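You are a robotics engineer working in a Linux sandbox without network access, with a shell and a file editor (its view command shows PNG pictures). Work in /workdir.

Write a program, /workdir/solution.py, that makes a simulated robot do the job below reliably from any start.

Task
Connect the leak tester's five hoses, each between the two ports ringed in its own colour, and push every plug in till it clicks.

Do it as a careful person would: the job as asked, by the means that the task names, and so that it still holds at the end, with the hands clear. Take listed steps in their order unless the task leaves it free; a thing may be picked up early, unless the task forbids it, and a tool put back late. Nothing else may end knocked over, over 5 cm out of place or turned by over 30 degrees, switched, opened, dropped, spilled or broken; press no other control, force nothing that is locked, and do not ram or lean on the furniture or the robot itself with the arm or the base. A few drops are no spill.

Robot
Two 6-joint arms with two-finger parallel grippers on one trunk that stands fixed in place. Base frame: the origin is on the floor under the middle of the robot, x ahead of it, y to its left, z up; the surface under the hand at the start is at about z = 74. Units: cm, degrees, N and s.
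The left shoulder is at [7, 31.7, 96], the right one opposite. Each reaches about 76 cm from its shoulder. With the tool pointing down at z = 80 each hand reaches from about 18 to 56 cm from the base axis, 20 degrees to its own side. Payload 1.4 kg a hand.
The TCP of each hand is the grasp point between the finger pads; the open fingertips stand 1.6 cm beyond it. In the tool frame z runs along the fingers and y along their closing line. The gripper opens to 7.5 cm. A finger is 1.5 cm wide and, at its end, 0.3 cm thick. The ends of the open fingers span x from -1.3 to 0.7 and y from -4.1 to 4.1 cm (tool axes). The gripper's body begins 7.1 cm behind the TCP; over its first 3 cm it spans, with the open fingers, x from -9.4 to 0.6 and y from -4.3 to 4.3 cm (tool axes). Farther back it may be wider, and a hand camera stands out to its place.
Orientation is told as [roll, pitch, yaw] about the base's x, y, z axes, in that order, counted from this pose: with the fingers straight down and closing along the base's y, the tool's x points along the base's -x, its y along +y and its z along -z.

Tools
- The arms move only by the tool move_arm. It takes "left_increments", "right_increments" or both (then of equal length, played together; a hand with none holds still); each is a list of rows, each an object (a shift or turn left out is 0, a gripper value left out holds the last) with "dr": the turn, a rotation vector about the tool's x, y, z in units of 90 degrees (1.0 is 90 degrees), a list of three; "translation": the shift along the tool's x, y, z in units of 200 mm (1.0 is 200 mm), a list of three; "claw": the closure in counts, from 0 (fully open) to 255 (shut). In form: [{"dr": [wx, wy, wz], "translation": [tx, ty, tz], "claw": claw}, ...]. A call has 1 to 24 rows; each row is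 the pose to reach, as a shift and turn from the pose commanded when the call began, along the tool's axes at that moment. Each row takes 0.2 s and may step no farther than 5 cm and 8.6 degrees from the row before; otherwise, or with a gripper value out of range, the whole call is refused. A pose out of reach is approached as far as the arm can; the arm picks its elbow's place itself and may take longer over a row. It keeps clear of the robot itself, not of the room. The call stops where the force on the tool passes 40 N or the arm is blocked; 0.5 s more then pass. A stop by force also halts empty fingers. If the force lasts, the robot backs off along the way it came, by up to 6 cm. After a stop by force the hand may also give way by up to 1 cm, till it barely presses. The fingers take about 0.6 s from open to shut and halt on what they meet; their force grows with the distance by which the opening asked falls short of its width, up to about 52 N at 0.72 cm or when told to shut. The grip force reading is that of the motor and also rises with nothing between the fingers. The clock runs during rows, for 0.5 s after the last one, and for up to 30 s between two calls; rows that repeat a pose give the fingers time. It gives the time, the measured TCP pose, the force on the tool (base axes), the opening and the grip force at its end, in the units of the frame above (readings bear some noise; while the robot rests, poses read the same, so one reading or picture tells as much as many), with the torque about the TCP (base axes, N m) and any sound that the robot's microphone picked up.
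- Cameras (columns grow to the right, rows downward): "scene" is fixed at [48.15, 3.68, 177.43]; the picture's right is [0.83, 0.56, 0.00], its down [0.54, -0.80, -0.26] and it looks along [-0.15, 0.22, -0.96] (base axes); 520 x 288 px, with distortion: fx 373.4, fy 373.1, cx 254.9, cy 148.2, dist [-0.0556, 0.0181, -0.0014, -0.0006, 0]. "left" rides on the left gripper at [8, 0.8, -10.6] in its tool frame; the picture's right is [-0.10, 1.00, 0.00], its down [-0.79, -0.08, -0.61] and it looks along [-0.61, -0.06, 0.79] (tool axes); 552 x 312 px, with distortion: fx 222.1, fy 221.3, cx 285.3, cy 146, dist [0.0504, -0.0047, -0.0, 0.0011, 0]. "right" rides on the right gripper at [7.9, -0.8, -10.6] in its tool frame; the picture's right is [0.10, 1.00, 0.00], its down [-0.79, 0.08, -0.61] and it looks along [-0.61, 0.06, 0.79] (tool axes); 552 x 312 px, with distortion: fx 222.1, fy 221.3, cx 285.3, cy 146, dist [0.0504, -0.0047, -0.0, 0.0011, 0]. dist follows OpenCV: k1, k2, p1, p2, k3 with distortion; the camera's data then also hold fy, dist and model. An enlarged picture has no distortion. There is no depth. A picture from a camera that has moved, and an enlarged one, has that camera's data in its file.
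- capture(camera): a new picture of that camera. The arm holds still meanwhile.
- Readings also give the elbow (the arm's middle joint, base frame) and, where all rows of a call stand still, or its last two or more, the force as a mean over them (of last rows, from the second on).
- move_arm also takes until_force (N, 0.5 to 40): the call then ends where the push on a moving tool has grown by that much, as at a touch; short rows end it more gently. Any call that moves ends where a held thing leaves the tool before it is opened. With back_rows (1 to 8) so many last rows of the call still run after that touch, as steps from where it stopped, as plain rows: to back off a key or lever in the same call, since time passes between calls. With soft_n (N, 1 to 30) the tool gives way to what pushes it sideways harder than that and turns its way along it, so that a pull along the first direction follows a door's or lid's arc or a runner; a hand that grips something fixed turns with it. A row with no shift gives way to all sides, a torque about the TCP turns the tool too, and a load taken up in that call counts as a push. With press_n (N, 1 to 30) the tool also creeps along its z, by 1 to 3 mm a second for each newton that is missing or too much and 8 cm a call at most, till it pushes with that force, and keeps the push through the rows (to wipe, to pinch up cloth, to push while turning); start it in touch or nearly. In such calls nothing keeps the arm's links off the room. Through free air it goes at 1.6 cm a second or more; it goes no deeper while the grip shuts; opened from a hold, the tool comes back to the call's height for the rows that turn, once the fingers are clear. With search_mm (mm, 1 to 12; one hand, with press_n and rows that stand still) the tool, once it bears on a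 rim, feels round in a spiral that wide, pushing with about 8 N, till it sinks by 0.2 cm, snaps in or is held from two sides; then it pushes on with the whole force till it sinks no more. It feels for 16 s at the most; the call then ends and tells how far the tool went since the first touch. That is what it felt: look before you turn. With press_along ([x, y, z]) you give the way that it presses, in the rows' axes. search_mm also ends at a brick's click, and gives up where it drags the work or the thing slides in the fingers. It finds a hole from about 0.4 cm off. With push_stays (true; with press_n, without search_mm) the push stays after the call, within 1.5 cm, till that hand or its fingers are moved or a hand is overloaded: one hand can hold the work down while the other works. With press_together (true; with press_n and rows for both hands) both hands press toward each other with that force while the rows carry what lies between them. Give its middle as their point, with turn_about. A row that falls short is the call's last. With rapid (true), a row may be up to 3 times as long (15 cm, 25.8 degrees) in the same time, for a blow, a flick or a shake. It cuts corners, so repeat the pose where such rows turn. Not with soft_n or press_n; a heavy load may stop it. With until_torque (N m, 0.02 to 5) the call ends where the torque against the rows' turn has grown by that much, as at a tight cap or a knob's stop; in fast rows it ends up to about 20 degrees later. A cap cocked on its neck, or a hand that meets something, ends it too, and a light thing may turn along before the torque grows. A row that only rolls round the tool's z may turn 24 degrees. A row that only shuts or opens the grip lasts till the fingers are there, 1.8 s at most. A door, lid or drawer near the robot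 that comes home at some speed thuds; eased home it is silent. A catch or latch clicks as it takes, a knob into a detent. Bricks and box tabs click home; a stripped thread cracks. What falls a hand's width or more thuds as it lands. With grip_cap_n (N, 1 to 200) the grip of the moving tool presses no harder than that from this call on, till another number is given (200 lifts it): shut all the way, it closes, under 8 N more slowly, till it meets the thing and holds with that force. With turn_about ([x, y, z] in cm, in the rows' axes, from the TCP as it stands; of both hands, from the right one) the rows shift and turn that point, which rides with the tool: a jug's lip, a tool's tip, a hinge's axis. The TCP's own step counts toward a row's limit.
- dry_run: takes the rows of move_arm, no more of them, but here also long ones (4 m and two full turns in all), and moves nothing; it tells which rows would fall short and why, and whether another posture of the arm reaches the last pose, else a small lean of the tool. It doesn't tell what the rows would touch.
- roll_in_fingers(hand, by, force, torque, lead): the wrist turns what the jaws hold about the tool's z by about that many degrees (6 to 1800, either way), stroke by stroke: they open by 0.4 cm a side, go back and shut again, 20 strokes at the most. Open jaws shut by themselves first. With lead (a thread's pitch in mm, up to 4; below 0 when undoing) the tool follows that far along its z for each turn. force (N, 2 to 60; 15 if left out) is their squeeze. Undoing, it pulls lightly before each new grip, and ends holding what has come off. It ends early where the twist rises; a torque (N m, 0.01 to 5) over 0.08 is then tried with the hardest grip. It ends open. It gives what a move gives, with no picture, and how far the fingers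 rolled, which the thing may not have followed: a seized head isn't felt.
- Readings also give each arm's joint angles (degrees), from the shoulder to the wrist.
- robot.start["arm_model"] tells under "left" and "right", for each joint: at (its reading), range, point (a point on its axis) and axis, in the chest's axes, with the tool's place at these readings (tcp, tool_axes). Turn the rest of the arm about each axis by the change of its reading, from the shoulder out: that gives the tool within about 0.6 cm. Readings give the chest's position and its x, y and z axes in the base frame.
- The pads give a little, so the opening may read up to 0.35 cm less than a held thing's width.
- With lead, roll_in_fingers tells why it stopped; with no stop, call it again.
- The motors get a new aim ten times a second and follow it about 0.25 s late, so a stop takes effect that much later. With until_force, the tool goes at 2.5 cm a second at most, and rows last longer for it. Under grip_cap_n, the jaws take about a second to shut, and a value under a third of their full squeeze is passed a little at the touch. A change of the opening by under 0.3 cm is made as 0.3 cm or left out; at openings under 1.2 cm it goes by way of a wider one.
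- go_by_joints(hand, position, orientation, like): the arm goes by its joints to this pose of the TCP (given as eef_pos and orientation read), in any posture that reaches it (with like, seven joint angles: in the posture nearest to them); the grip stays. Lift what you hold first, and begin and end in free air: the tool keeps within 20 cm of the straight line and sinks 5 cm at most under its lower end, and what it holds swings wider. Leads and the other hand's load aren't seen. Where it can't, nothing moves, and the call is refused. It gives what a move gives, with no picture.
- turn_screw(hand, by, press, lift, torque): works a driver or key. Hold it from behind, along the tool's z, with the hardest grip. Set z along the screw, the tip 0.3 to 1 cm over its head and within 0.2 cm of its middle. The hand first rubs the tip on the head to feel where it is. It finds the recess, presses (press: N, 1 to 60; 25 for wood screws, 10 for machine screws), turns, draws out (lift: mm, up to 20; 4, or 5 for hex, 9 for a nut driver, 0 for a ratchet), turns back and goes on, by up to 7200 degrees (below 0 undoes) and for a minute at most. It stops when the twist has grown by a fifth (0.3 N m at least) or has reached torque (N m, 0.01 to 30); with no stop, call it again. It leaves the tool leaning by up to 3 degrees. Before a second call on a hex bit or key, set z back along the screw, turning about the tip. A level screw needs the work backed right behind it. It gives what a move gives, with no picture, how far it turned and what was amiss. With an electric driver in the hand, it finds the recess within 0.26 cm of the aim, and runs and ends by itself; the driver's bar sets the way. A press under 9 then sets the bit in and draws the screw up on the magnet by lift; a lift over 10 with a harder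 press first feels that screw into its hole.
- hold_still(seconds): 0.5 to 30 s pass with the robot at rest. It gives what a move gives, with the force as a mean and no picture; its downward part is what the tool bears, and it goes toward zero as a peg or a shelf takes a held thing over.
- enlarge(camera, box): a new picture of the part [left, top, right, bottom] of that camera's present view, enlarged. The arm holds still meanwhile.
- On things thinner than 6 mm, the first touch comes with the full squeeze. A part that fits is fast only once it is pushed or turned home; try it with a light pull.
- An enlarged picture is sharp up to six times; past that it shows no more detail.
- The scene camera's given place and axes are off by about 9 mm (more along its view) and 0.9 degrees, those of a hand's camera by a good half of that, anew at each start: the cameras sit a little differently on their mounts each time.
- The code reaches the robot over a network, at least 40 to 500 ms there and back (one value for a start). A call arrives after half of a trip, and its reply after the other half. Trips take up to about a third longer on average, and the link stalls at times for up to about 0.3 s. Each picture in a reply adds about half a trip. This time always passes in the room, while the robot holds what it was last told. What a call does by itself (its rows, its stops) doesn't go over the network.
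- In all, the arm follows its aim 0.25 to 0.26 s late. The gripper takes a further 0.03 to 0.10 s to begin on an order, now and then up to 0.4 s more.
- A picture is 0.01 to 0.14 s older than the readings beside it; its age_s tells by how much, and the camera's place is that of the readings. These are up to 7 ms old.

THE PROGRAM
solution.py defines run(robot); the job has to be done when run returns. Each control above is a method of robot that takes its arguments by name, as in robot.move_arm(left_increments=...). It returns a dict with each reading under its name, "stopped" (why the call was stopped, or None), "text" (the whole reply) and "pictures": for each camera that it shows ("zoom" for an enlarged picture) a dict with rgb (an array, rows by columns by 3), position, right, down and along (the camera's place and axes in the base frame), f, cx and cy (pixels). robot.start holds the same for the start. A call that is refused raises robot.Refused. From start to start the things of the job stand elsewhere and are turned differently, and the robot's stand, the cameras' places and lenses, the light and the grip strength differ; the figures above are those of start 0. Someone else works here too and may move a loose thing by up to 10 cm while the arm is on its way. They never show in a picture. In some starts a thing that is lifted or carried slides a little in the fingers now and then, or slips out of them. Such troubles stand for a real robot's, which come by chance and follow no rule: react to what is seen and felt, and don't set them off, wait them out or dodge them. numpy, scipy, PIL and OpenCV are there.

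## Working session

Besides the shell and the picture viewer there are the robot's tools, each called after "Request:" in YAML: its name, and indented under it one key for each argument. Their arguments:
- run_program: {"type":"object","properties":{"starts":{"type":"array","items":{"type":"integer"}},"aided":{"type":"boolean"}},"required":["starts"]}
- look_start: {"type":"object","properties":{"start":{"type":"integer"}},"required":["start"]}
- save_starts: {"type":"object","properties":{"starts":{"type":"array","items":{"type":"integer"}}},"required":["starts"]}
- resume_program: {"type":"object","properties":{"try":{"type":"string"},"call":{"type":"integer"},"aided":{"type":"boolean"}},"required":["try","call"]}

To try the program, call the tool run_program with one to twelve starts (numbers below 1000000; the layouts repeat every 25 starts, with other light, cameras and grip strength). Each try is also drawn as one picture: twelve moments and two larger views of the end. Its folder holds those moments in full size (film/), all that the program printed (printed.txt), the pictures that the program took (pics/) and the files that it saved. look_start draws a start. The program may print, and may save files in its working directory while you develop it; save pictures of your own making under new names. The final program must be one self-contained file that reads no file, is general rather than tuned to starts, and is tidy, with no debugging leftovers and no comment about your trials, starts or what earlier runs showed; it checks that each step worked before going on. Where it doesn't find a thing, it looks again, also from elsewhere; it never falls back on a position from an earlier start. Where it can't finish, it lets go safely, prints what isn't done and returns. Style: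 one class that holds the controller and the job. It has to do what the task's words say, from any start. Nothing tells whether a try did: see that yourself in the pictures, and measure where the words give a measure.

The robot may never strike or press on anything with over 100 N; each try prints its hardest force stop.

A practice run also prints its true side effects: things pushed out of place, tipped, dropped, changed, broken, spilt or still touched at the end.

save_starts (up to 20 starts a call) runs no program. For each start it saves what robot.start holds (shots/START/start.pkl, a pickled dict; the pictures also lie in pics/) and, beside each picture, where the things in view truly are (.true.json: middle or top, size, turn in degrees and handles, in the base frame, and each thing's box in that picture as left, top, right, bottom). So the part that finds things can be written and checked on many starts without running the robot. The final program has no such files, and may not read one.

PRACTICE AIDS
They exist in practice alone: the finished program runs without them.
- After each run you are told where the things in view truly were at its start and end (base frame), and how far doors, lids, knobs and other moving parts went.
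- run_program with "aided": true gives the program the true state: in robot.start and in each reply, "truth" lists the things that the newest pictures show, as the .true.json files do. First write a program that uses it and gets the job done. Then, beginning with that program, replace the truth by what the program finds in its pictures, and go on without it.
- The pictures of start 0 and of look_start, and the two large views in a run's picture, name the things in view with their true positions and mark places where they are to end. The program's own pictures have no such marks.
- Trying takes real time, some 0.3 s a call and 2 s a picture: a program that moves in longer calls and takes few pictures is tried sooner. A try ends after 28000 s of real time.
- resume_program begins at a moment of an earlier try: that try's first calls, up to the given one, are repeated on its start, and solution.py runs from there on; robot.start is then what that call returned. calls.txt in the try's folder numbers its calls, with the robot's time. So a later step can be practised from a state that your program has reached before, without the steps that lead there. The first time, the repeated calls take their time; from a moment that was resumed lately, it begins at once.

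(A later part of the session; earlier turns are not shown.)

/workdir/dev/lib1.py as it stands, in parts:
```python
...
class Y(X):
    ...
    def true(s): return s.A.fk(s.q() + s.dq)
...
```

```bash
cd /workdir; cat dev/rings.py; for f in t3 t4 t5; do echo "=== $f"; cat dev/$f.py; done
```

```text
import numpy as np, cv2
COL=['red','yellow','green','blue','white']
def colour_of(rgb):
    r,g,b=[float(v) for v in rgb]
    mx,mn=max(r,g,b),min(r,g,b)
    if (mx-mn)/mx<0.22: return 'white'
    h=int(cv2.cvtColor(np.uint8([[[r,g,b]]]),cv2.COLOR_RGB2HSV)[0,0,0])*2
    if h<22 or h>330: return 'red'
    if h<75: return 'yellow'
    if h<180: return 'green'
    return 'blue'
def find_rings(rgb):
    im=cv2.GaussianBlur(rgb.astype(np.float32),(0,0),0.7)
    r,g,b=im[...,0],im[...,1],im[...,2]
    s=r+g+b+30
    maps={'red':(r-np.maximum(g,b))/s,'yellow':(np.minimum(r,g)-b)/s,'green':(g-np.maximum(r,b))/s,'blue':(b-r)/s,'white':im.min(2)/255}
    th={'red':[0.13,0.08],'yellow':[0.13,0.09],'green':[0.06,0.035],'blue':[0.13,0.08],'white':[0.55,0.45,0.65,0.35,0.75]}
    out=[]
    for c,m in maps.items():
        for t in th[c]:
            cs,h=cv2.findContours((m>t).astype(np.uint8),cv2.RETR_CCOMP,cv2.CHAIN_APPROX_NONE)
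            for k,cn in enumerate(cs):
                if h[0,k,3]>=0 or h[0,k,2]<0 or len(cn)<16: continue
                A=cv2.contourArea(cn)
                (x,y),(a,bb),ang=cv2.fitEllipse(cn)
                if A<40 or abs(A/(np.pi*a*bb/4)-1)>0.06 or min(a,bb)<0.3*max(a,bb): continue
                hole=0;j=h[0,k,2]
                while j>=0: hole=max(hole,cv2.contourArea(cs[j]));j=h[0,j,0]
                if not 0.08<hole/A<0.45: continue
                if any(np.hypot(x-o[1],y-o[2])<4 for o in out): continue
                mk=np.zeros(m.shape,np.uint8);cv2.drawContours(mk,[cn],0,1,-1)
                if colour_of(np.median(im[(mk>0)&(m>t)],0))!=c: continue
                out.append((c,x,y,a,bb,ang))
    return out
=== t3
import sys;sys.path.insert(0,'dev')
from lib0 import *; from rings import *
from scipy.optimize import least_squares
from scipy import ndimage as ndi
MAN=['white','blue','green','yellow','red'];BLK=['blue','yellow','white','red','green']
def camR(pic):
    R=np.stack([pic['right'],pic['down'],pic['along']],1);u,_,v=np.linalg.svd(R);return u@v
def edge_pts(rgb,e):
    c,x,y,a,b,ang=e; t=np.linspace(0,2*np.pi,40,endpoint=False);A=np.radians(ang)
    d=np.stack([a/2*np.cos(t)*np.cos(A)-b/2*np.sin(t)*np.sin(A),a/2*np.cos(t)*np.sin(A)+b/2*np.sin(t)*np.cos(A)],1)
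    n=d/np.linalg.norm(d,axis=1)[:,None]; s=np.linspace(-2.5,2.5,21)
    P=np.array([x,y])+d[:,None]+n[:,None]*s[None,:,None]
    V=np.stack([ndi.map_coordinates(rgb[...,k].astype(float),[P[...,1],P[...,0]],order=1,mode='nearest') for k in range(3)],-1)
    i,o=np.median(V[:,0],0),np.median(V[:,-1],0)
    f=((V-o)@(i-o))/((i-o)@(i-o))
    ok=(abs(f[:,0]-1)<.2)&(abs(f[:,-1])<.2)
    off=np.trapezoid(f,s,axis=1)-2.5
    return (np.array([x,y])+d+n*off[:,None])[ok]
D=[]
for st,hand,c0,yaw in [(2,'left',(35.2,33.7),0),(13,'left',(34.5,36.7),0),(8,'right',(42.6,-28.1),0)]:
    L=pickle.load(open(f'runs/005_start{st}/log.pkl','rb'))
    for i,(tag,r,cp,cR) in enumerate(L):
        if tag=='go': last=r
        if tag=='start': s0=r
        if tag=='zoom':
            pic=r['pictures']['zoom']; obs=[]
            for e in find_rings(pic['rgb']):
                c,x,y=e[:3]
                d=pic['along']+pic['right']*(x-pic['cx'])/pic['f']+pic['down']*(y-pic['cy'])/pic['f']
                P=pic['position']+d*(79.2-pic['position'][2])/d[2]
                row=int(P[0]>c0[0]-4.3); k=(MAN,BLK)[row].index(c)
                if abs(P[1]-(c0[1]+2.5+7*(k-2)))>4: continue
                ep=edge_pts(pic['rgb'],e)
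                if len(ep)>20: obs.append((row*5+k,ep))
            if len(obs)>=4 and len({o[0]//5 for o in obs})==2: D.append(dict(st=st,i=i,hand=hand,pic={k:v for k,v in pic.items() if k!='rgb'},obs=obs,q=last[hand+'_joint angles'],p=last[hand+'_eef_pos'],o=last[hand+'_orientation'],c0=c0,model=s0['arm_model'][hand]))
pickle.dump(D,open('tmp/D.pkl','wb'))
print(len(D))
def res_img(d,pose,G,rad):
    R=rot(pose[:3])@camR(d['pic']);C=d['pic']['position']-[d['c0'][0]-8,d['c0'][1]+2.5,79.2]+pose[3:];pic=d['pic'];out=[]
    for k,ep in d['obs']:
        ray=np.c_[(ep[:,0]-pic['cx'])/pic['f'],(ep[:,1]-pic['cy'])/pic['f'],np.ones(len(ep))]@R.T
        t=(G[k,2]-C[2])/ray[:,2];P=C+ray*t[:,None]
        out.append((np.linalg.norm(P[:,:2]-G[k,:2],axis=1)-rad[k])*pic['f']/t)
    return np.concatenate(out)
G0=np.array([[0,7*(k-2),0] for k in range(5)]+[[7.7,7*(k-2),0.4] for k in range(5)],float)
for st in (2,13,8):
    DD=[d for d in D if d['st']==st]
    def cent(d,pose):
        R=rot(pose[:3])@camR(d['pic']);C=d['pic']['position']-[d['c0'][0]-8,d['c0'][1]+2.5,79.2]+pose[3:];pic=d['pic']
        X=(G0[[o[0] for o in d['obs']]]-C)@R
        return (X[:,:2]/X[:,2:]*pic['f']+[pic['cx'],pic['cy']]-np.array([o[1].mean(0) for o in d['obs']])).ravel()
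    P0=[least_squares(lambda p:cent(d,p),np.zeros(6)).x for d in DD]
    def f(v):
        G=G0+v[:30].reshape(10,3);rad=1.7+v[30:40]
        fix=np.r_[v[[0,1,2,12,13,14,17]],v[17]-v[17]][:6]*1000
        return np.concatenate([res_img(d,v[40+6*j:46+6*j],G,rad) for j,d in enumerate(DD)]+[fix,[(v[17]-0)*0.01]])
    s=least_squares(f,np.r_[np.zeros(40),np.ravel(P0)],loss='soft_l1',f_scale=.3,max_nfev=25)
    print(st,np.std(s.fun));print(np.c_[G0+s.x[:30].reshape(10,3),1.7+s.x[30:40]])
=== t4
import sys;sys.path.insert(0,'dev')
from lib0 import *
from scipy.optimize import least_squares
D=pickle.load(open('tmp/D.pkl','rb'))
def camR(pic):
    R=np.stack([pic['right'],pic['down'],pic['along']],1);u,_,v=np.linalg.svd(R);return u@v
def pose_of(d,pose): return rot(pose[:3])@camR(d['pic']),d['pic']['position']-[d['c0'][0]-8,d['c0'][1]+2.5,78.6]+pose[3:]
def res_img(d,pose,G,rad=1.61):
    R,C=pose_of(d,pose);pic=d['pic'];out=[]
    for k,ep in d['obs']:
        ray=np.c_[(ep[:,0]-pic['cx'])/pic['f'],(ep[:,1]-pic['cy'])/pic['f'],np.ones(len(ep))]@R.T
        t=(G[k,2]-C[2])/ray[:,2];P=C+ray*t[:,None]
        out.append((np.linalg.norm(P[:,:2]-G[k,:2],axis=1)-rad)*pic['f']/t)
    return np.concatenate(out)
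def GG(a,h): return np.array([[0,7*(k-2),0] for k in range(5)]+[[a,7*(k-2),h] for k in range(5)],float)
G0=GG(7.5,1)
def cent(d,pose):
    R,C=pose_of(d,pose);pic=d['pic']
    X=(G0[[o[0] for o in d['obs']]]-C)@R
    return (X[:,:2]/X[:,2:]*pic['f']+[pic['cx'],pic['cy']]-np.array([o[1].mean(0) for o in d['obs']])).ravel()
for d in D:
    p=least_squares(lambda p:cent(d,p),np.zeros(6)).x
    s=least_squares(lambda p:res_img(d,p,G0),p,loss='soft_l1',f_scale=.3)
    s2=least_squares(lambda p:res_img(d,p[:6],GG(*p[6:8])),np.r_[s.x,7.5,1],loss='soft_l1',f_scale=.3)
    d['R'],d['C']=pose_of(d,s.x);d['rms']=np.std(s.fun)
    print(d['st'],d['i'],len(d['obs']),round(np.std(s.fun),2),s.x,'|',round(np.std(s2.fun),2),s2.x[6:],np.array(d['q']))
pickle.dump(D,open('tmp/D2.pkl','wb'))
=== t5
import sys;sys.path.insert(0,'dev')
from lib0 import *
from scipy.optimize import least_squares
D=pickle.load(open('tmp/D2.pkl','rb'))
J=[0,1,3,4,5,6]
def camR(pic):
    R=np.stack([pic['right'],pic['down'],pic['along']],1);u,_,v=np.linalg.svd(R);return u@v
def fk(m,q,full=False):
    R=np.eye(3);t=np.zeros(3);ax=[];pt=[]
    for j,a in zip(J,q):
        w=np.array(m['axis'][j]);w/=np.linalg.norm(w);c=np.array(m['point'][j])+[0,0,96]
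        ax.append(R@w);pt.append(R@c+t)
        Q=rot(w*(a-m['at'][j]));t=t+R@(c-Q@c);R=R@Q
    A=np.array(m['tool_axes']).T
    p=R@(np.array(m['tcp'])+[0,0,96])+t
    return (p,R@A,np.array(ax),np.array(pt)) if full else (p,R@A)
for st in (2,13,8):
    DD=[d for d in D if d['st']==st and d['rms']<0.5]
    m=DD[0]['model']
    e=[np.r_[fk(m,np.array(d['q'])[J])[0]-d['p'],rvec(fk(m,np.array(d['q'])[J])[1]@rpy(d['o']).T)] for d in DD]
    print(st,'fk vs read',np.mean(e,0),np.std(e,0))
    for d in DD:
        d['Rt']=rpy(d['o']);d['Rc']=d['Rt'].T@camR(d['pic']);d['tc']=d['Rt'].T@(d['pic']['position']-d['p'])
        p,R,ax,pt=fk(m,np.array(d['q'])[J],True);d['ax']=ax;d['pt']=pt
        W=p-16.6*R[:,2]-4.46*R[:,0]
        ms=[(1.4,(pt[1]+pt[2])/2,2),(1.0,(pt[2]+pt[3])/2,3),(0.45,(pt[3]+pt[4])/2,4),(0.4,W,5),(0.7,W+7*R[:,2],6)]
        d['tau']=np.array([sum(np.cross((c-pt[j])/100,[0,0,-9.81*k])@ax[j] for k,c,n in ms if j<n) for j in range(6)])
    print(np.mean([d['tc'] for d in DD],0),np.std([d['tc'] for d in DD],0))
    def model(v,d):
        dq=v[0:6]+v[16:22]*d['tau']+v[22:28]*np.tanh(d['tau']/0.05)
        p=np.array(d['p']);R=d['Rt']
        for j in range(5,-1,-1):
            Q=rot(d['ax'][j]*dq[j]);p=d['pt'][j]+Q@(p-d['pt'][j]);R=Q@R
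        C=p+R@(d['tc']+v[6:9]);Rc=R@rot(v[9:12])@d['Rc']
        T=rot([0,0,v[15]]);t=np.array([d['c0'][0]-8,d['c0'][1]+2.5,78.6])+v[12:15]
        return np.r_[(T.T@(C-t)-d['C'])/0.1,rvec(T.T@Rc@d['R'].T)/0.25]
    for name,sg in [('off',[2]*6+[.4]*3+[.5]*3+[9,9,.01,9]+[1e-4]*12),('off+comp',[2]*6+[.4]*3+[.5]*3+[9,9,.01,9]+[1]*6+[1e-4]*6),('all',[2]*6+[.4]*3+[.5]*3+[9,9,.01,9]+[1]*12)]:
        sg=np.array(sg)
        s=least_squares(lambda v:np.r_[np.concatenate([model(v*sg,d) for d in DD]),v],np.zeros(28));v=s.x*sg
        E=np.array([model(v,d) for d in DD])*([.1]*3+[.25]*3)
        print(name,'rms',E.std(0),'\n  dq',v[:6],'cam',v[6:12],'T',v[12:16],'\n  comp',v[16:22],'bl',v[22:28])
    for d,e in zip(DD,E): print('   ',d['i'],e,d['tau'])
```

```bash
cd /workdir; for i in 9 10 11 12; do echo "=== e$i"; cat dev/e$i.py; done; ls runs; ls shots/0 shots/0/pics; python3 -c "
import json
print(json.dumps(json.load(open('shots/0/pics/000_scene.true.json')))[:5000])"
```

```text
=== e9
def run(robot):
    x = Z(robot, 'left', [0, 0.23, -0.02, 2.11, -2.06, 2.11]); x.watch = ['blue plug']
    L = pickle.load(open('/workdir/runs/014_start2/log.pkl', 'rb')); x.cp, x.cR = L[-1][2:]
    try:
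        g = np.array([-0.3, 0, 1.0]); G = np.array([55.17, 26.3, 76.46]); R = lean(192, -8)
        x.servo(G + [0, 0, 14] - R @ g, R, n=1, claw=160)
        x.zoom([100, 0, 476, 212])
        x.servo(G + [0, 0, 4] - R @ g, R, n=2)
        x.zoom([170, 30, 410, 166])
        x.servo(G - R @ g, R, step=1)
        x.zoom([200, 70, 380, 170]); x.side(G + [-3, 0, 3], 60)
        x.grip(0, hold=3, grip_cap_n=10)
        x.servo(G + [-3, 0, 6] - R @ g, R, n=1)
        x.zoom([200, 70, 380, 170]); r = x.side(G + [-3, 0, 6], 60)
        p, R = x.true(); c, a = x.plug(r, 'blue', p)
        tip, a = R.T @ (c + 2.3 * a - p), R.T @ a
        phi = np.degrees(np.arctan2(a[0], a[2])); L = (tip - g) @ a
        say('in hand', tip, a, phi, L)
        face = on(15, -1.4, 76.3)
        def at(th, t, off=(0, 0, 0), **kw):
            R = lean(-90, t); a = lean(90, th)[:, 2]
            return x.servo(face + [0, -.4 * np.cos(np.radians(th)), 0] + off - L * a - R @ g, R, **kw)
        t0 = 8; th0 = -phi - t0
        at(th0, t0, (0, -.8, 4), n=1)
        at(th0, t0, (0, -.6, 0), step=1)
        x.zoom([200, 70, 380, 170]); x.side(face + [0, 0, 5], 60)
        x.grip(0, hold=2, grip_cap_n=2)
        for th, t in [(th0 - 10, t0), (10, 0), (0, -5)]:
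            at(th, t, n=3, tol=.25, keep=True, F=(0, 2, 0), step=.4)
            x.side(face + [0, 0, 5], 60)
        x.grip(0, hold=2, grip_cap_n=200)
        at(0, -5, (0, -1, 1), n=1)
        at(0, -5, (0, -1, 6), n=1)
        x.zoom([200, 70, 380, 170])
        r = x.side(face + [0, 0, 8], 60)
        p, R = x.true(); c, a = x.plug(r, 'blue', p)
        tip, a = R.T @ (c + 2.3 * a - p), R.T @ a
        phi = np.degrees(np.arctan2(a[0], a[2]))
        say('in hand', tip, a, phi)
        tip[1] = 0
        R = lean(-90, -phi); P = port(0, 1)
        x.servo(P + [0, 0, 4] - R @ tip, R, n=1)
        x.servo(P + [0, 0, .5] - R @ tip, R, step=1, n=6)
        x.zoom([200, 70, 380, 170]); x.side(P + [0, 0, 8], 80)
        x.go(hold=1)
    finally: x.save()
=== e10
def run(robot):
    x = Z(robot, 'left', [0, 0.23, -0.02, 2.11, -2.06, 2.11]); x.watch = ['blue plug']
    L = pickle.load(open('/workdir/runs/015_start2/log.pkl', 'rb')); x.cp, x.cR = L[-1][2:]; x.claw = 255
    try:
        tip = np.array([-.45, 0, 4.31]); R = lean(-90, 0); P = port(0, 1)
        for F in (3, 6, 10, 15, 20, 25, 30):
            p, R1 = x.true(); z = min(P[2], (p + R1 @ tip)[2])
            T = np.r_[P[:2], z]
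            x.servo(T - R @ tip, R, n=1, step=.7, keep=True, F=(0, 0, -F), at=T)
            p, R1 = x.true(); say('tip', p + R1 @ tip - P)
            if 'snap' in x.last['text']: break
        x.zoom([230, 70, 350, 140])
        x.servo(p + [0, 0, .2], R1, n=1, step=1.5)
        x.grip(2.6, hold=2)
        for h in (3, 7, 12, 18):
            x.servo(p + [0, 0, h], R, n=1)
            x.side(P + [0, 0, 10], 90)
        x.servo([36, 35, 102], lean(180, 0), n=1, claw=0)
        x.zoom([0, 0, 552, 312]); x.side(P + [0, 0, 10], 90)
        x.servo([30, 45, 102], lean(120, 0), n=1, claw=0)
        x.zoom([0, 0, 552, 312])
        x.go(hold=1)
    finally: x.save()
=== e11
def run(robot):
    x = Z(robot, 'left', [0] * 6)
    try:
        x.servo([26, 34, 92], lean(180, 0), n=1, claw=255); x.grip(1.3, hold=2)
        for y in (24, 37, 44, 47):
         for hd in (180, 150, 120, 90, -150, -120, -90):
          out = []
          for t in (-15, 0, 15):
            R = lean(hd, t); lo, hi = 14., 24.
            for i in range(6):
                m = (lo + hi) / 2
                rows = [dict(dr=list(rvec(x.cR.T @ R) / 90), translation=list(x.cR.T @ (np.array(p) - x.cp) / 20), claw=x.claw) for p in ([26, y, 84], [m, y, 81.4])]
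                ok = 'every row' in robot.dry_run(left_increments=rows)['text']
                lo, hi = (lo, m) if ok else (m, hi)
            out.append(round(hi, 1))
          say(y, hd, out)
    finally: x.save()
=== e12
def run(robot):
    x = Z(robot, 'left', [0, 0.23, -0.02, 2.11, -2.06, 2.11]); x.watch = ['leak tester']
    try:
        R = lean(180, -28); g = np.array([-.3, 0, 1.2]); P = on(3.9, 14, 78.6)
        x.servo(P + [0, 0, 8] - R @ g, R, n=1, claw=255)
        x.servo(P + [0, 0, 2.5] - R @ g, R, n=2)
        x.servo(P - R @ g, R, n=2, step=.4)
        for F in (3, 8, 12, 16, 20, 24, 28):
            p, R1 = x.true(); T = p + R1 @ g; T[1:] = P[1:]
            x.servo(T - R @ g, R, n=1, step=1., F=(F, 0, 0), at=T)
            x.side(on(8, 0, 78), 100)
            if x.true()[0][0] > (P - R @ g)[0] + 3.5 or x.last['stopped']: break
        x.servo(P - R @ g, R, n=1)
        x.servo(P + [0, 0, 12] - R @ g, R, n=1)
        x.cap('scene')
    finally: x.save()
002_start1
004_start2
005_start13
005_start2
005_start8
006_start2
007_start2
008_start2
009_start2
010_start2
011_start2
012_start2
013_start2
014_start2
015_start2
016_start2
017_start24
018_start2
019_start2
020_start2
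021_start2
shots/0:
pics
start.pkl

shots/0/pics:
000_left.json
000_left.png
000_left.true.json
000_right.json
000_right.png
000_right.true.json
000_scene.json
000_scene.png
000_scene.true.json
{"time_s": 0.0, "things": [{"name": "blue hose", "centre": [53.2, 45.0, 74.5], "corners": [[54.3, 59.0, 74.7], [53.1, 31.0, 74.7], [53.1, 31.0, 74.7], [54.3, 59.0, 74.7]], "top_z": 74.8, "box": [324, 101, 377, 177]}, {"name": "blue plug", "centre": [54.7, 61.2, 74.7], "size": [1.4, 1.4, 4.6], "yaw": -11.0, "tilt": 90, "foot_top_z": [73.7, 75.7], "box": [375, 91, 387, 102]}, {"name": "blue plug", "centre": [53.2, 28.7, 74.7], "size": [1.4, 1.4, 4.6], "yaw": -177.0, "tilt": 90, "foot_top_z": [73.7, 75.7], "box": [315, 176, 326, 191]}, {"name": "red hose", "centre": [38.8, 46.3, 74.4], "corners": [[35.8, 60.0, 74.7], [35.8, 60.0, 74.7], [41.7, 32.6, 74.7], [41.7, 32.6, 74.7]], "top_z": 74.7, "box": [292, 67, 326, 150]}, {"name": "red plug", "centre": [35.3, 62.2, 74.7], "size": [1.4, 1.4, 4.6], "yaw": 34.0, "tilt": 91, "foot_top_z": [74.0, 75.5], "box": [324, 55, 330, 68]}, {"name": "red plug", "centre": [42.2, 30.4, 74.7], "size": [1.4, 1.4, 4.6], "yaw": -169.0, "tilt": 90, "foot_top_z": [74.0, 75.4], "box": [286, 150, 294, 165]}, {"name": "white hose", "centre": [54.0, 53.3, 74.4], "corners": [[51.0, 67.0, 74.7], [51.0, 67.0, 74.7], [57.5, 39.8, 74.7], [57.5, 39.8, 74.7]], "top_z": 74.7, "box": [352, 75, 380, 160]}, {"name": "white plug", "centre": [50.6, 69.3, 74.7], "size": [1.4, 1.4, 4.6], "yaw": -170.0, "tilt": 90, "foot_top_z": [73.9, 75.5], "box": [378, 63, 385, 76]}, {"name": "white plug", "centre": [58.1, 37.5, 74.7], "size": [1.4, 1.4, 4.6], "yaw": 13.0, "tilt": 90, "foot_top_z": [73.9, 75.5], "box": [347, 159, 355, 175]}, {"name": "green hose", "centre": [39.0, 8.9, 74.4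], "corners": [[44.2, 21.9, 74.7], [33.8, -4.1, 74.7], [33.8, -4.1, 74.7], [44.2, 21.9, 74.7]], "top_z": 74.7, "box": [194, 185, 280, 245]}, {"name": "green plug", "centre": [45.1, 24.1, 74.7], "size": [1.4, 1.4, 4.6], "yaw": -21.0, "tilt": 90, "foot_top_z": [74.0, 75.4], "box": [280, 175, 294, 187]}, {"name": "green plug", "centre": [33.0, -6.2, 74.7], "size": [1.4, 1.4, 4.6], "yaw": -18.0, "tilt": 90, "foot_top_z": [74.0, 75.4], "box": [179, 243, 195, 255]}, {"name": "yellow hose", "centre": [60.9, 25.2, 74.4], "corners": [[64.5, 38.7, 74.7], [57.3, 11.7, 74.7], [57.3, 11.7, 74.7], [64.5, 38.7, 74.7]], "top_z": 74.7, "box": [300, 176, 374, 245]}, {"name": "yellow plug", "centre": [65.1, 41.0, 74.7], "size": [1.4, 1.4, 4.6], "yaw": -15.0, "tilt": 90, "foot_top_z": [74.0, 75.4], "box": [372, 165, 385, 177]}, {"name": "yellow plug", "centre": [56.7, 9.4, 74.7], "size": [1.4, 1.4, 4.6], "yaw": 165.0, "tilt": 90, "foot_top_z": [74.0, 75.4], "box": [287, 243, 301, 257]}, {"name": "worn segment", "centre": [24.8, -12.2, 75.4], "size": [5.4, 5.4, 2.8], "yaw": -55.0, "tilt": 0, "foot_top_z": [74.0, 76.8], "box": [137, 240, 159, 261]}]}
```

View /workdir/start0/pics/000_scene.png

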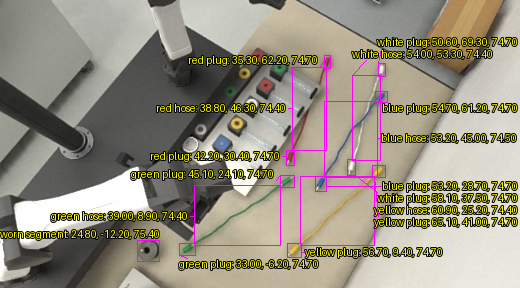

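```bash
cd /workdir; cat dev/t12.py; cat dev/m.py; python3 dev/m.py tmp/a.png 3 1.2 $(for i in 0 1 2 3 4 5 6 7 8 9 10 11; do echo shots/$i/pics/000_scene.png; done); python3 dev/m.py tmp/b.png 3 1.2 $(for i in 12 13 14 15 16 17 18 19 20 21 22 23 24; do echo shots/$i/pics/000_scene.png; done); python3 - <<'E'
import json,collections
for s in range(25):
    names=set()
    for c in ('scene','left','right'):
        for t in json.load(open(f'shots/{s}/pics/000_{c}.true.json'))['things']:
            if 'hose' not in t['name'] and 'plug' not in t['name']: names.add((t['name'],tuple(t['centre']),tuple(t.get('size',())),t.get('yaw')))
    print(s,names)
E
```

```text
import json,glob,numpy as np,cv2
TE={4:(33,33),9:(35.3,41.5),14:(40.7,34),15:(37.5,34),16:(30.8,36),17:(26.5,37.5),20:(38.5,-33),22:(28.2,31.5)}
C=dict(red=(0,0,220),yellow=(0,190,220),green=(0,160,0),blue=(220,60,0),white=(150,150,150))
M=np.full((5*300,5*300,3),255,np.uint8)
for s in range(25):
    T={}
    for f in glob.glob(f'shots/{s}/pics/*.true.json')+glob.glob(f'shots/{s+25}/pics/*.true.json'):
        for t in json.load(open(f))['things']: T[(t['name'],tuple(np.round(t['centre'],0)))]=t
    te=[t for t in T.values() if t['name']=='leak tester']
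    c,yaw=(te[0]['centre'][:2],te[0]['yaw']+90) if te else (TE[s],0)
    sh=np.array([6,30 if c[1]>0 else -30]);im=M[s//5*300:s//5*300+300,s%5*300:s%5*300+300]
    px=lambda p:(int(150-(p[1]-sh[1])*2.9),int(290-p[0]*3.2))
    for r in (54,62,66): cv2.ellipse(im,px(sh),(int(r*2.9),int(r*3.2)),0,0,360,(225,225,225),1)
    a=np.radians(yaw);R=np.array([[np.cos(a),-np.sin(a)],[np.sin(a),np.cos(a)]])
    cv2.polylines(im,[np.array([px(c+R@[i*11.8,j*20]) for i,j in((1,1),(1,-1),(-1,-1),(-1,1))])],True,(0,0,0))
    cv2.rectangle(im,px((16,43)),px((0,-43)),(90,90,90),-1);o=[]
    for t in T.values():
        n=t['name'].split()
        if n[-1]=='hose':
            k=np.array(t['corners'])[:,:2];k=np.unique(k,axis=0);cv2.line(im,px(k[0]),px(k[-1]),C[n[0]],1,cv2.LINE_AA)
            d=min(np.linalg.norm(k[0]+(k[-1]-k[0])*f-sh) for f in np.linspace(0,1,20))
            pl=sorted(round(float(np.linalg.norm(p['centre'][:2]-sh))) for p in T.values() if p['name']==n[0]+' plug')
            if pl[0]>56:o.append((n[0],round(d),pl))
        elif n[-1]=='plug':
            cv2.circle(im,px(t['centre']),4,C[n[0]],-1)
            if t['centre'][2]>74.85:o.append(('raised',n[0],t['centre'],t['tilt']))
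        elif n[-1]!='tester': cv2.circle(im,px(t['centre']),8,(200,0,200),1)
    cv2.putText(im,str(s),(5,20),0,.7,(0,0,0),2);cv2.rectangle(im,(0,0),(299,299),(0,0,0))
    print(s,o)
cv2.imwrite('tmp/a.png',M)
import sys,glob,cv2,numpy as np,os
# usage: m.py out cols scale files...
out,cols,s=sys.argv[1],int(sys.argv[2]),float(sys.argv[3])
ims=[]
for f in sys.argv[4:]:
    im=cv2.imread(f)
    im=cv2.resize(im,None,fx=s,fy=s,interpolation=cv2.INTER_CUBIC if s>1 else cv2.INTER_AREA)
    cv2.putText(im,os.path.basename(f)[:-4],(3,14),0,0.5,(255,0,255),1,cv2.LINE_AA)
    ims.append(im)
h=max(i.shape[0] for i in ims);w=max(i.shape[1] for i in ims)
rows=(len(ims)+cols-1)//cols
M=np.zeros((rows*h,cols*w,3),np.uint8)
for k,im in enumerate(ims):
    M[k//cols*h:k//cols*h+im.shape[0],k%cols*w:k%cols*w+im.shape[1]]=im
cv2.imwrite(out,M)
0 {('worn segment', (24.8, -12.2, 75.4), (5.4, 5.4, 2.8), -55.0)}
1 {('worn segment', (34.8, -12.2, 75.4), (5.4, 5.4, 2.8), -55.0)}
2 {('leak tester', (35.2, 33.7, 76.8), (40.0, 23.6, 5.6), -90.0)}
3 {('leak tester', (33.8, 35.5, 76.8), (40.0, 23.6, 5.6), -96.0)}
4 {('hand nut', (35.8, -24.2, 90.9), (3.8, 3.7, 2.4), -90.0)}
5 {('leak tester', (28.2, 36.2, 76.8), (40.0, 23.6, 5.6), -85.0)}
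6 {('leak tester', (31.0, 39.4, 76.8), (40.0, 23.6, 5.6), -91.0)}
7 {('worn segment', (29.8, -17.2, 75.4), (5.4, 5.4, 2.8), -55.0)}
8 {('leak tester', (42.6, -28.1, 76.9), (40.0, 23.6, 5.6), -90.0)}
9 {('hand nut', (40.8, -24.2, 90.9), (3.8, 3.7, 2.4), -90.0)}
10 {('leak tester', (27.6, 38.2, 76.8), (40.0, 23.6, 5.6), -87.0)}
11 {('plunger', (50.8, 37.3, 80.7), (2.5, 2.5, 11.0), -50.0)}
12 {('leak tester', (34.7, 35.2, 76.8), (40.0, 23.6, 5.6), -93.0)}
13 {('hand nut', (40.8, -29.2, 90.9), (3.8, 3.7, 2.4), -90.0)}
14 {('hand nut', (45.8, -29.2, 90.9), (3.8, 3.7, 2.4), -90.0)}
15 {('hand nut', (40.8, -29.2, 90.9), (3.8, 3.7, 2.4), -90.0)}
16 {('worn segment', (29.8, -12.2, 75.4), (5.4, 5.4, 2.8), -55.0)}
17 {('hand nut', (30.8, -19.2, 90.9), (3.8, 3.7, 2.4), -90.0)}
18 {('leak tester', (43.7, -28.6, 76.8), (40.0, 23.6, 5.6), -93.0)}
19 {('leak tester', (27.3, 33.5, 76.8), (40.0, 23.6, 5.6), -93.0)}
20 {('plunger', (50.8, 37.3, 80.7), (2.5, 2.5, 11.0), -50.0)}
21 {('leak tester', (28.3, 36.6, 76.8), (40.0, 23.6, 5.6), -94.0)}
22 {('worn segment', (24.8, -12.2, 75.4), (5.4, 5.4, 2.8), -55.0)}
23 {('leak tester', (32.7, 35.7, 76.8), (40.0, 23.6, 5.6), -85.0)}
24 {('leak tester', (25.7, 35.4, 76.8), (40.0, 23.6, 5.6), -86.0)}
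```

View /workdir/tmp/a.png

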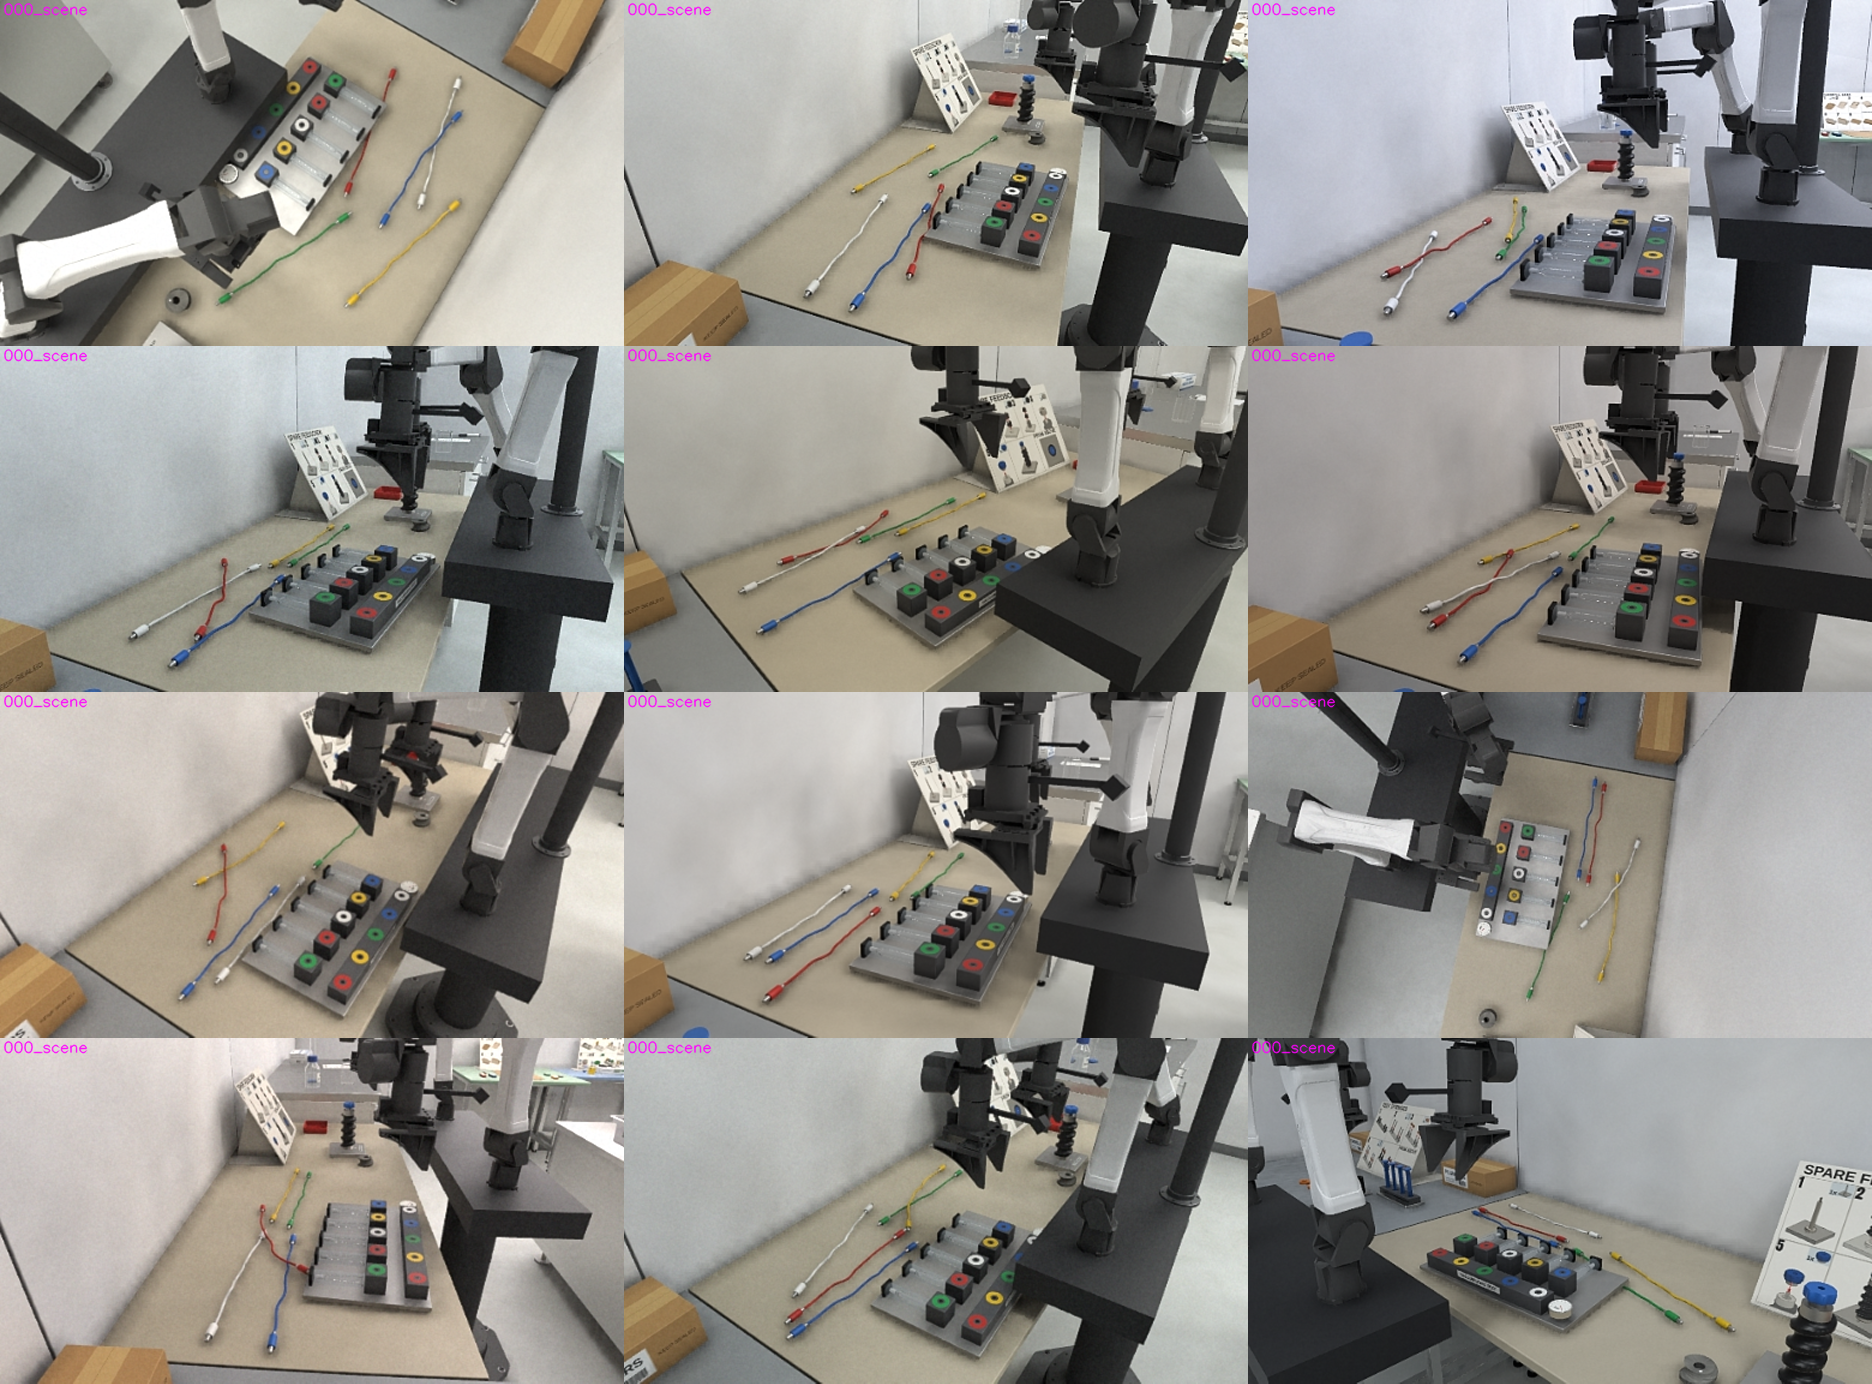

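View /workdir/tmp/b.png

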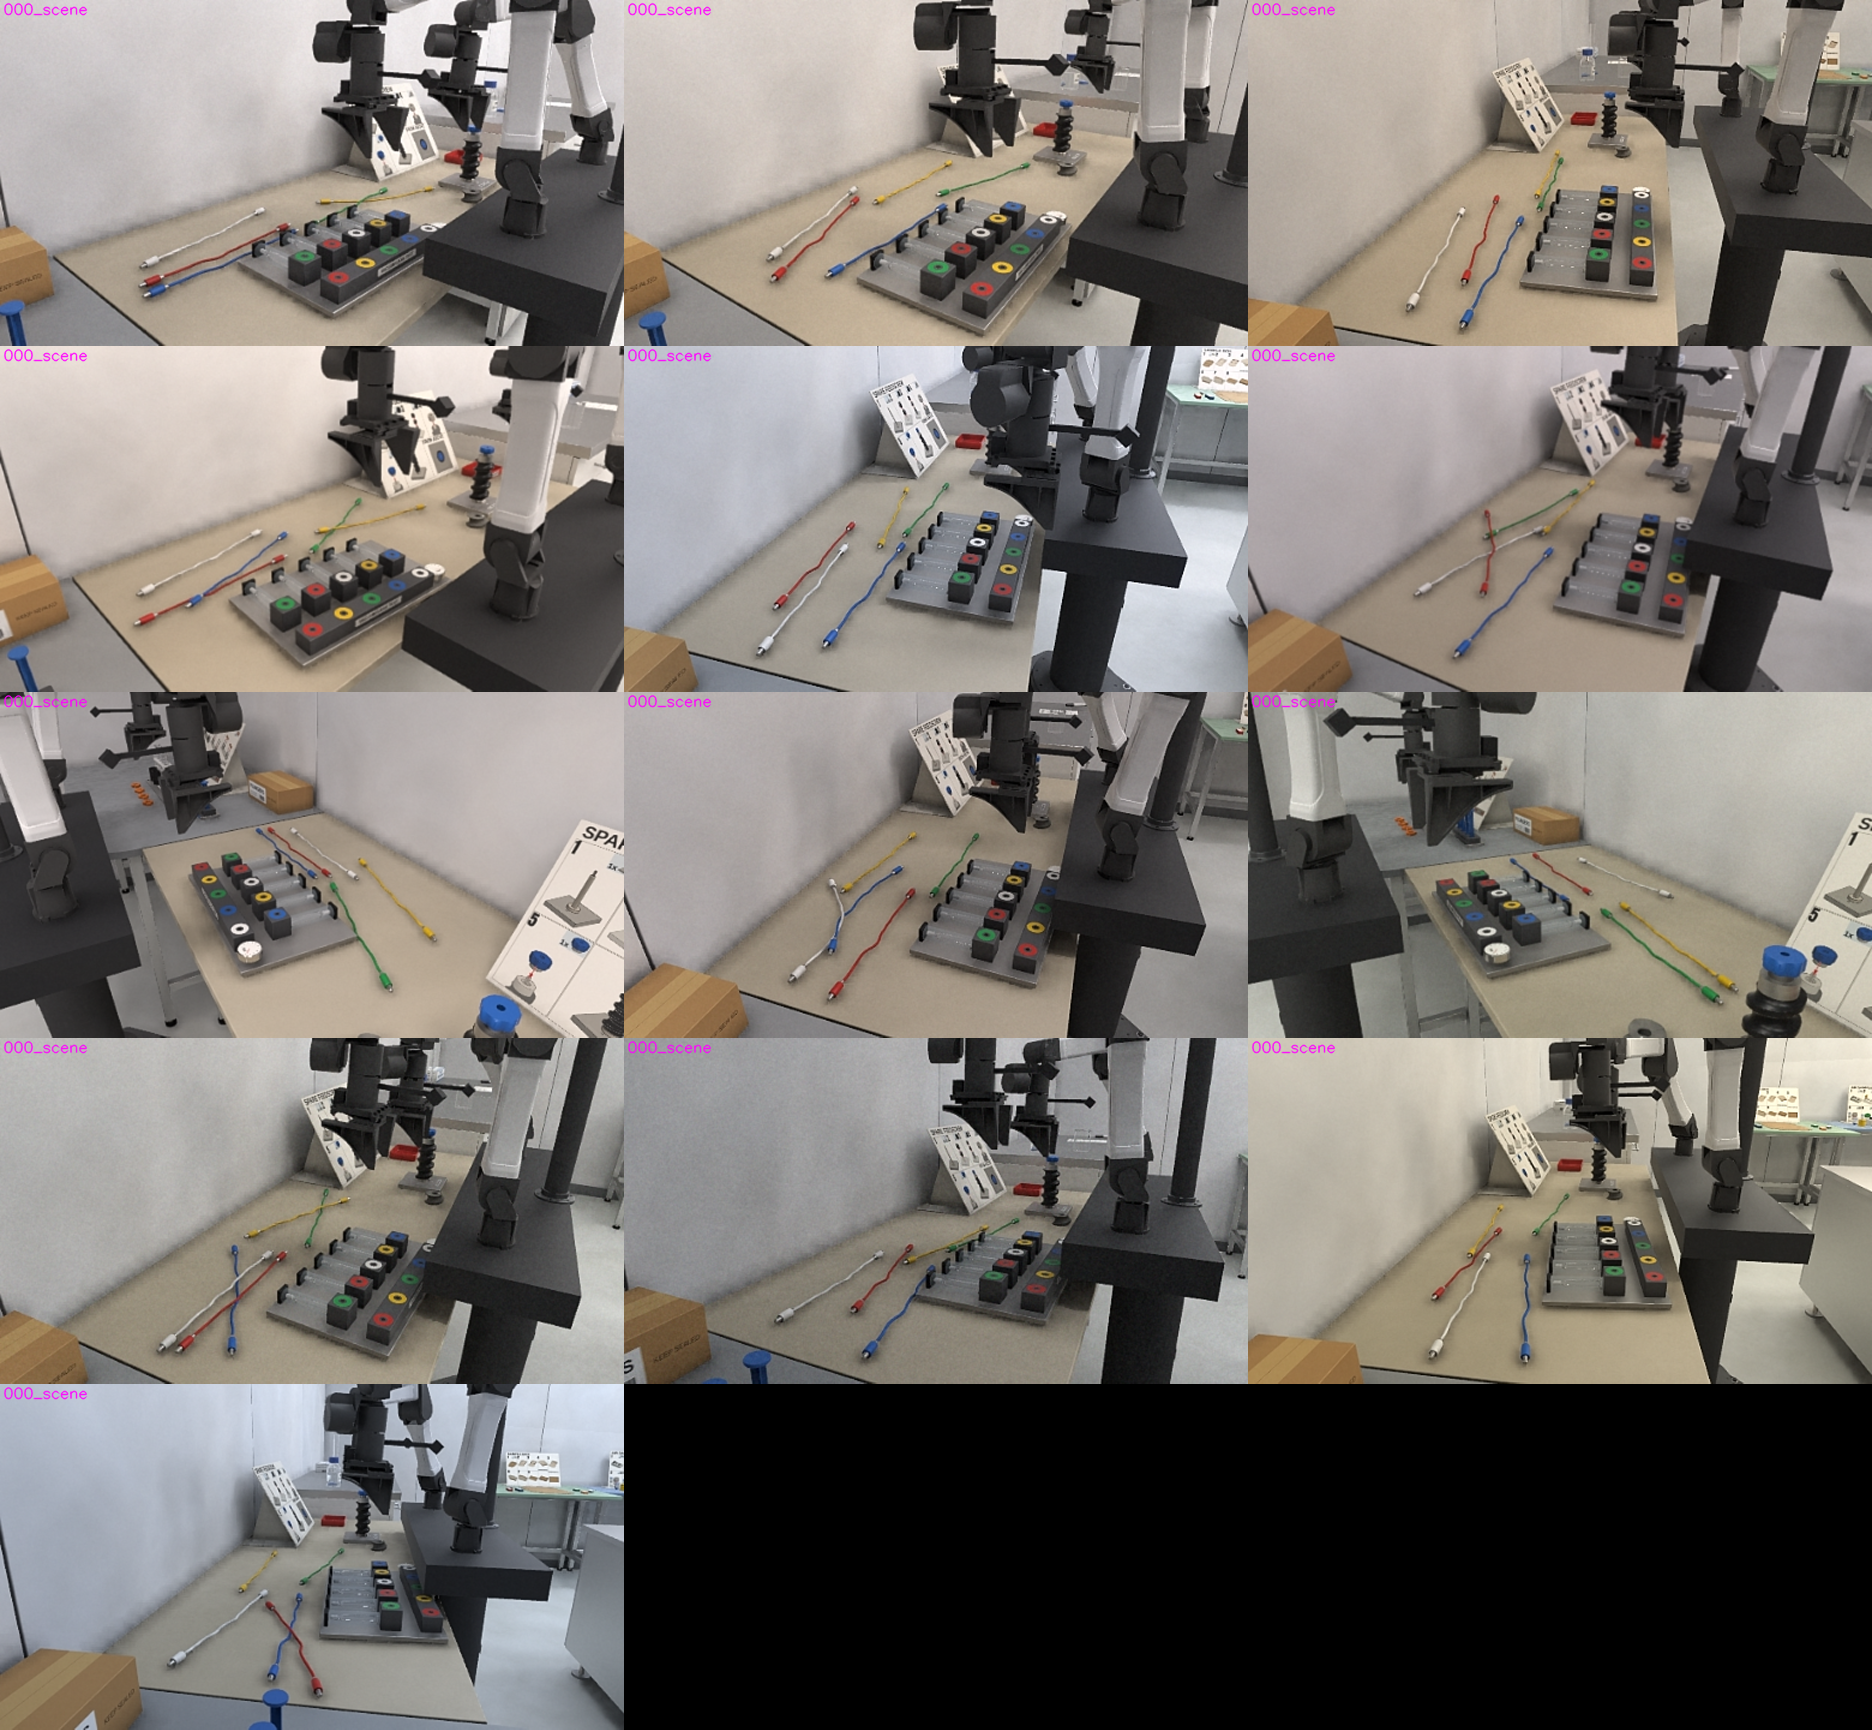

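```bash
cd /workdir; ls runs/014_start2/pics runs/015_start2/pics runs/016_start2/pics runs/013_start2/pics | grep -v json | tr '\n' ' '; python3 dev/m.py tmp/a.png 4 0.85 $(ls runs/015_start2/pics/*.png | grep -v /000 | tail -14) $(ls runs/016_start2/pics/*.png | grep -v /000 | tail -8)
```

```text
runs/013_start2/pics: 062_zoom.png 063_zoom.png 066_zoom.png 067_zoom.png 069_zoom.png 070_zoom.png 072_zoom.png 073_zoom.png 076_zoom.png 078_zoom.png 080_zoom.png 083_zoom.png 085_zoom.png 086_zoom.png  runs/014_start2/pics: 090_zoom.png 093_zoom.png 096_zoom.png 098_zoom.png 099_zoom.png  runs/015_start2/pics: 101_zoom.png 105_zoom.png 111_zoom.png 112_zoom.png 115_zoom.png 116_zoom.png 124_zoom.png 125_zoom.png 129_zoom.png 133_zoom.png 135_zoom.png 140_zoom.png 141_zoom.png 146_zoom.png 147_zoom.png  runs/016_start2/pics: 158_zoom.png 162_zoom.png 164_zoom.png 167_zoom.png 169_zoom.png 171_zoom.png 172_zoom.png 175_zoom.png 
```

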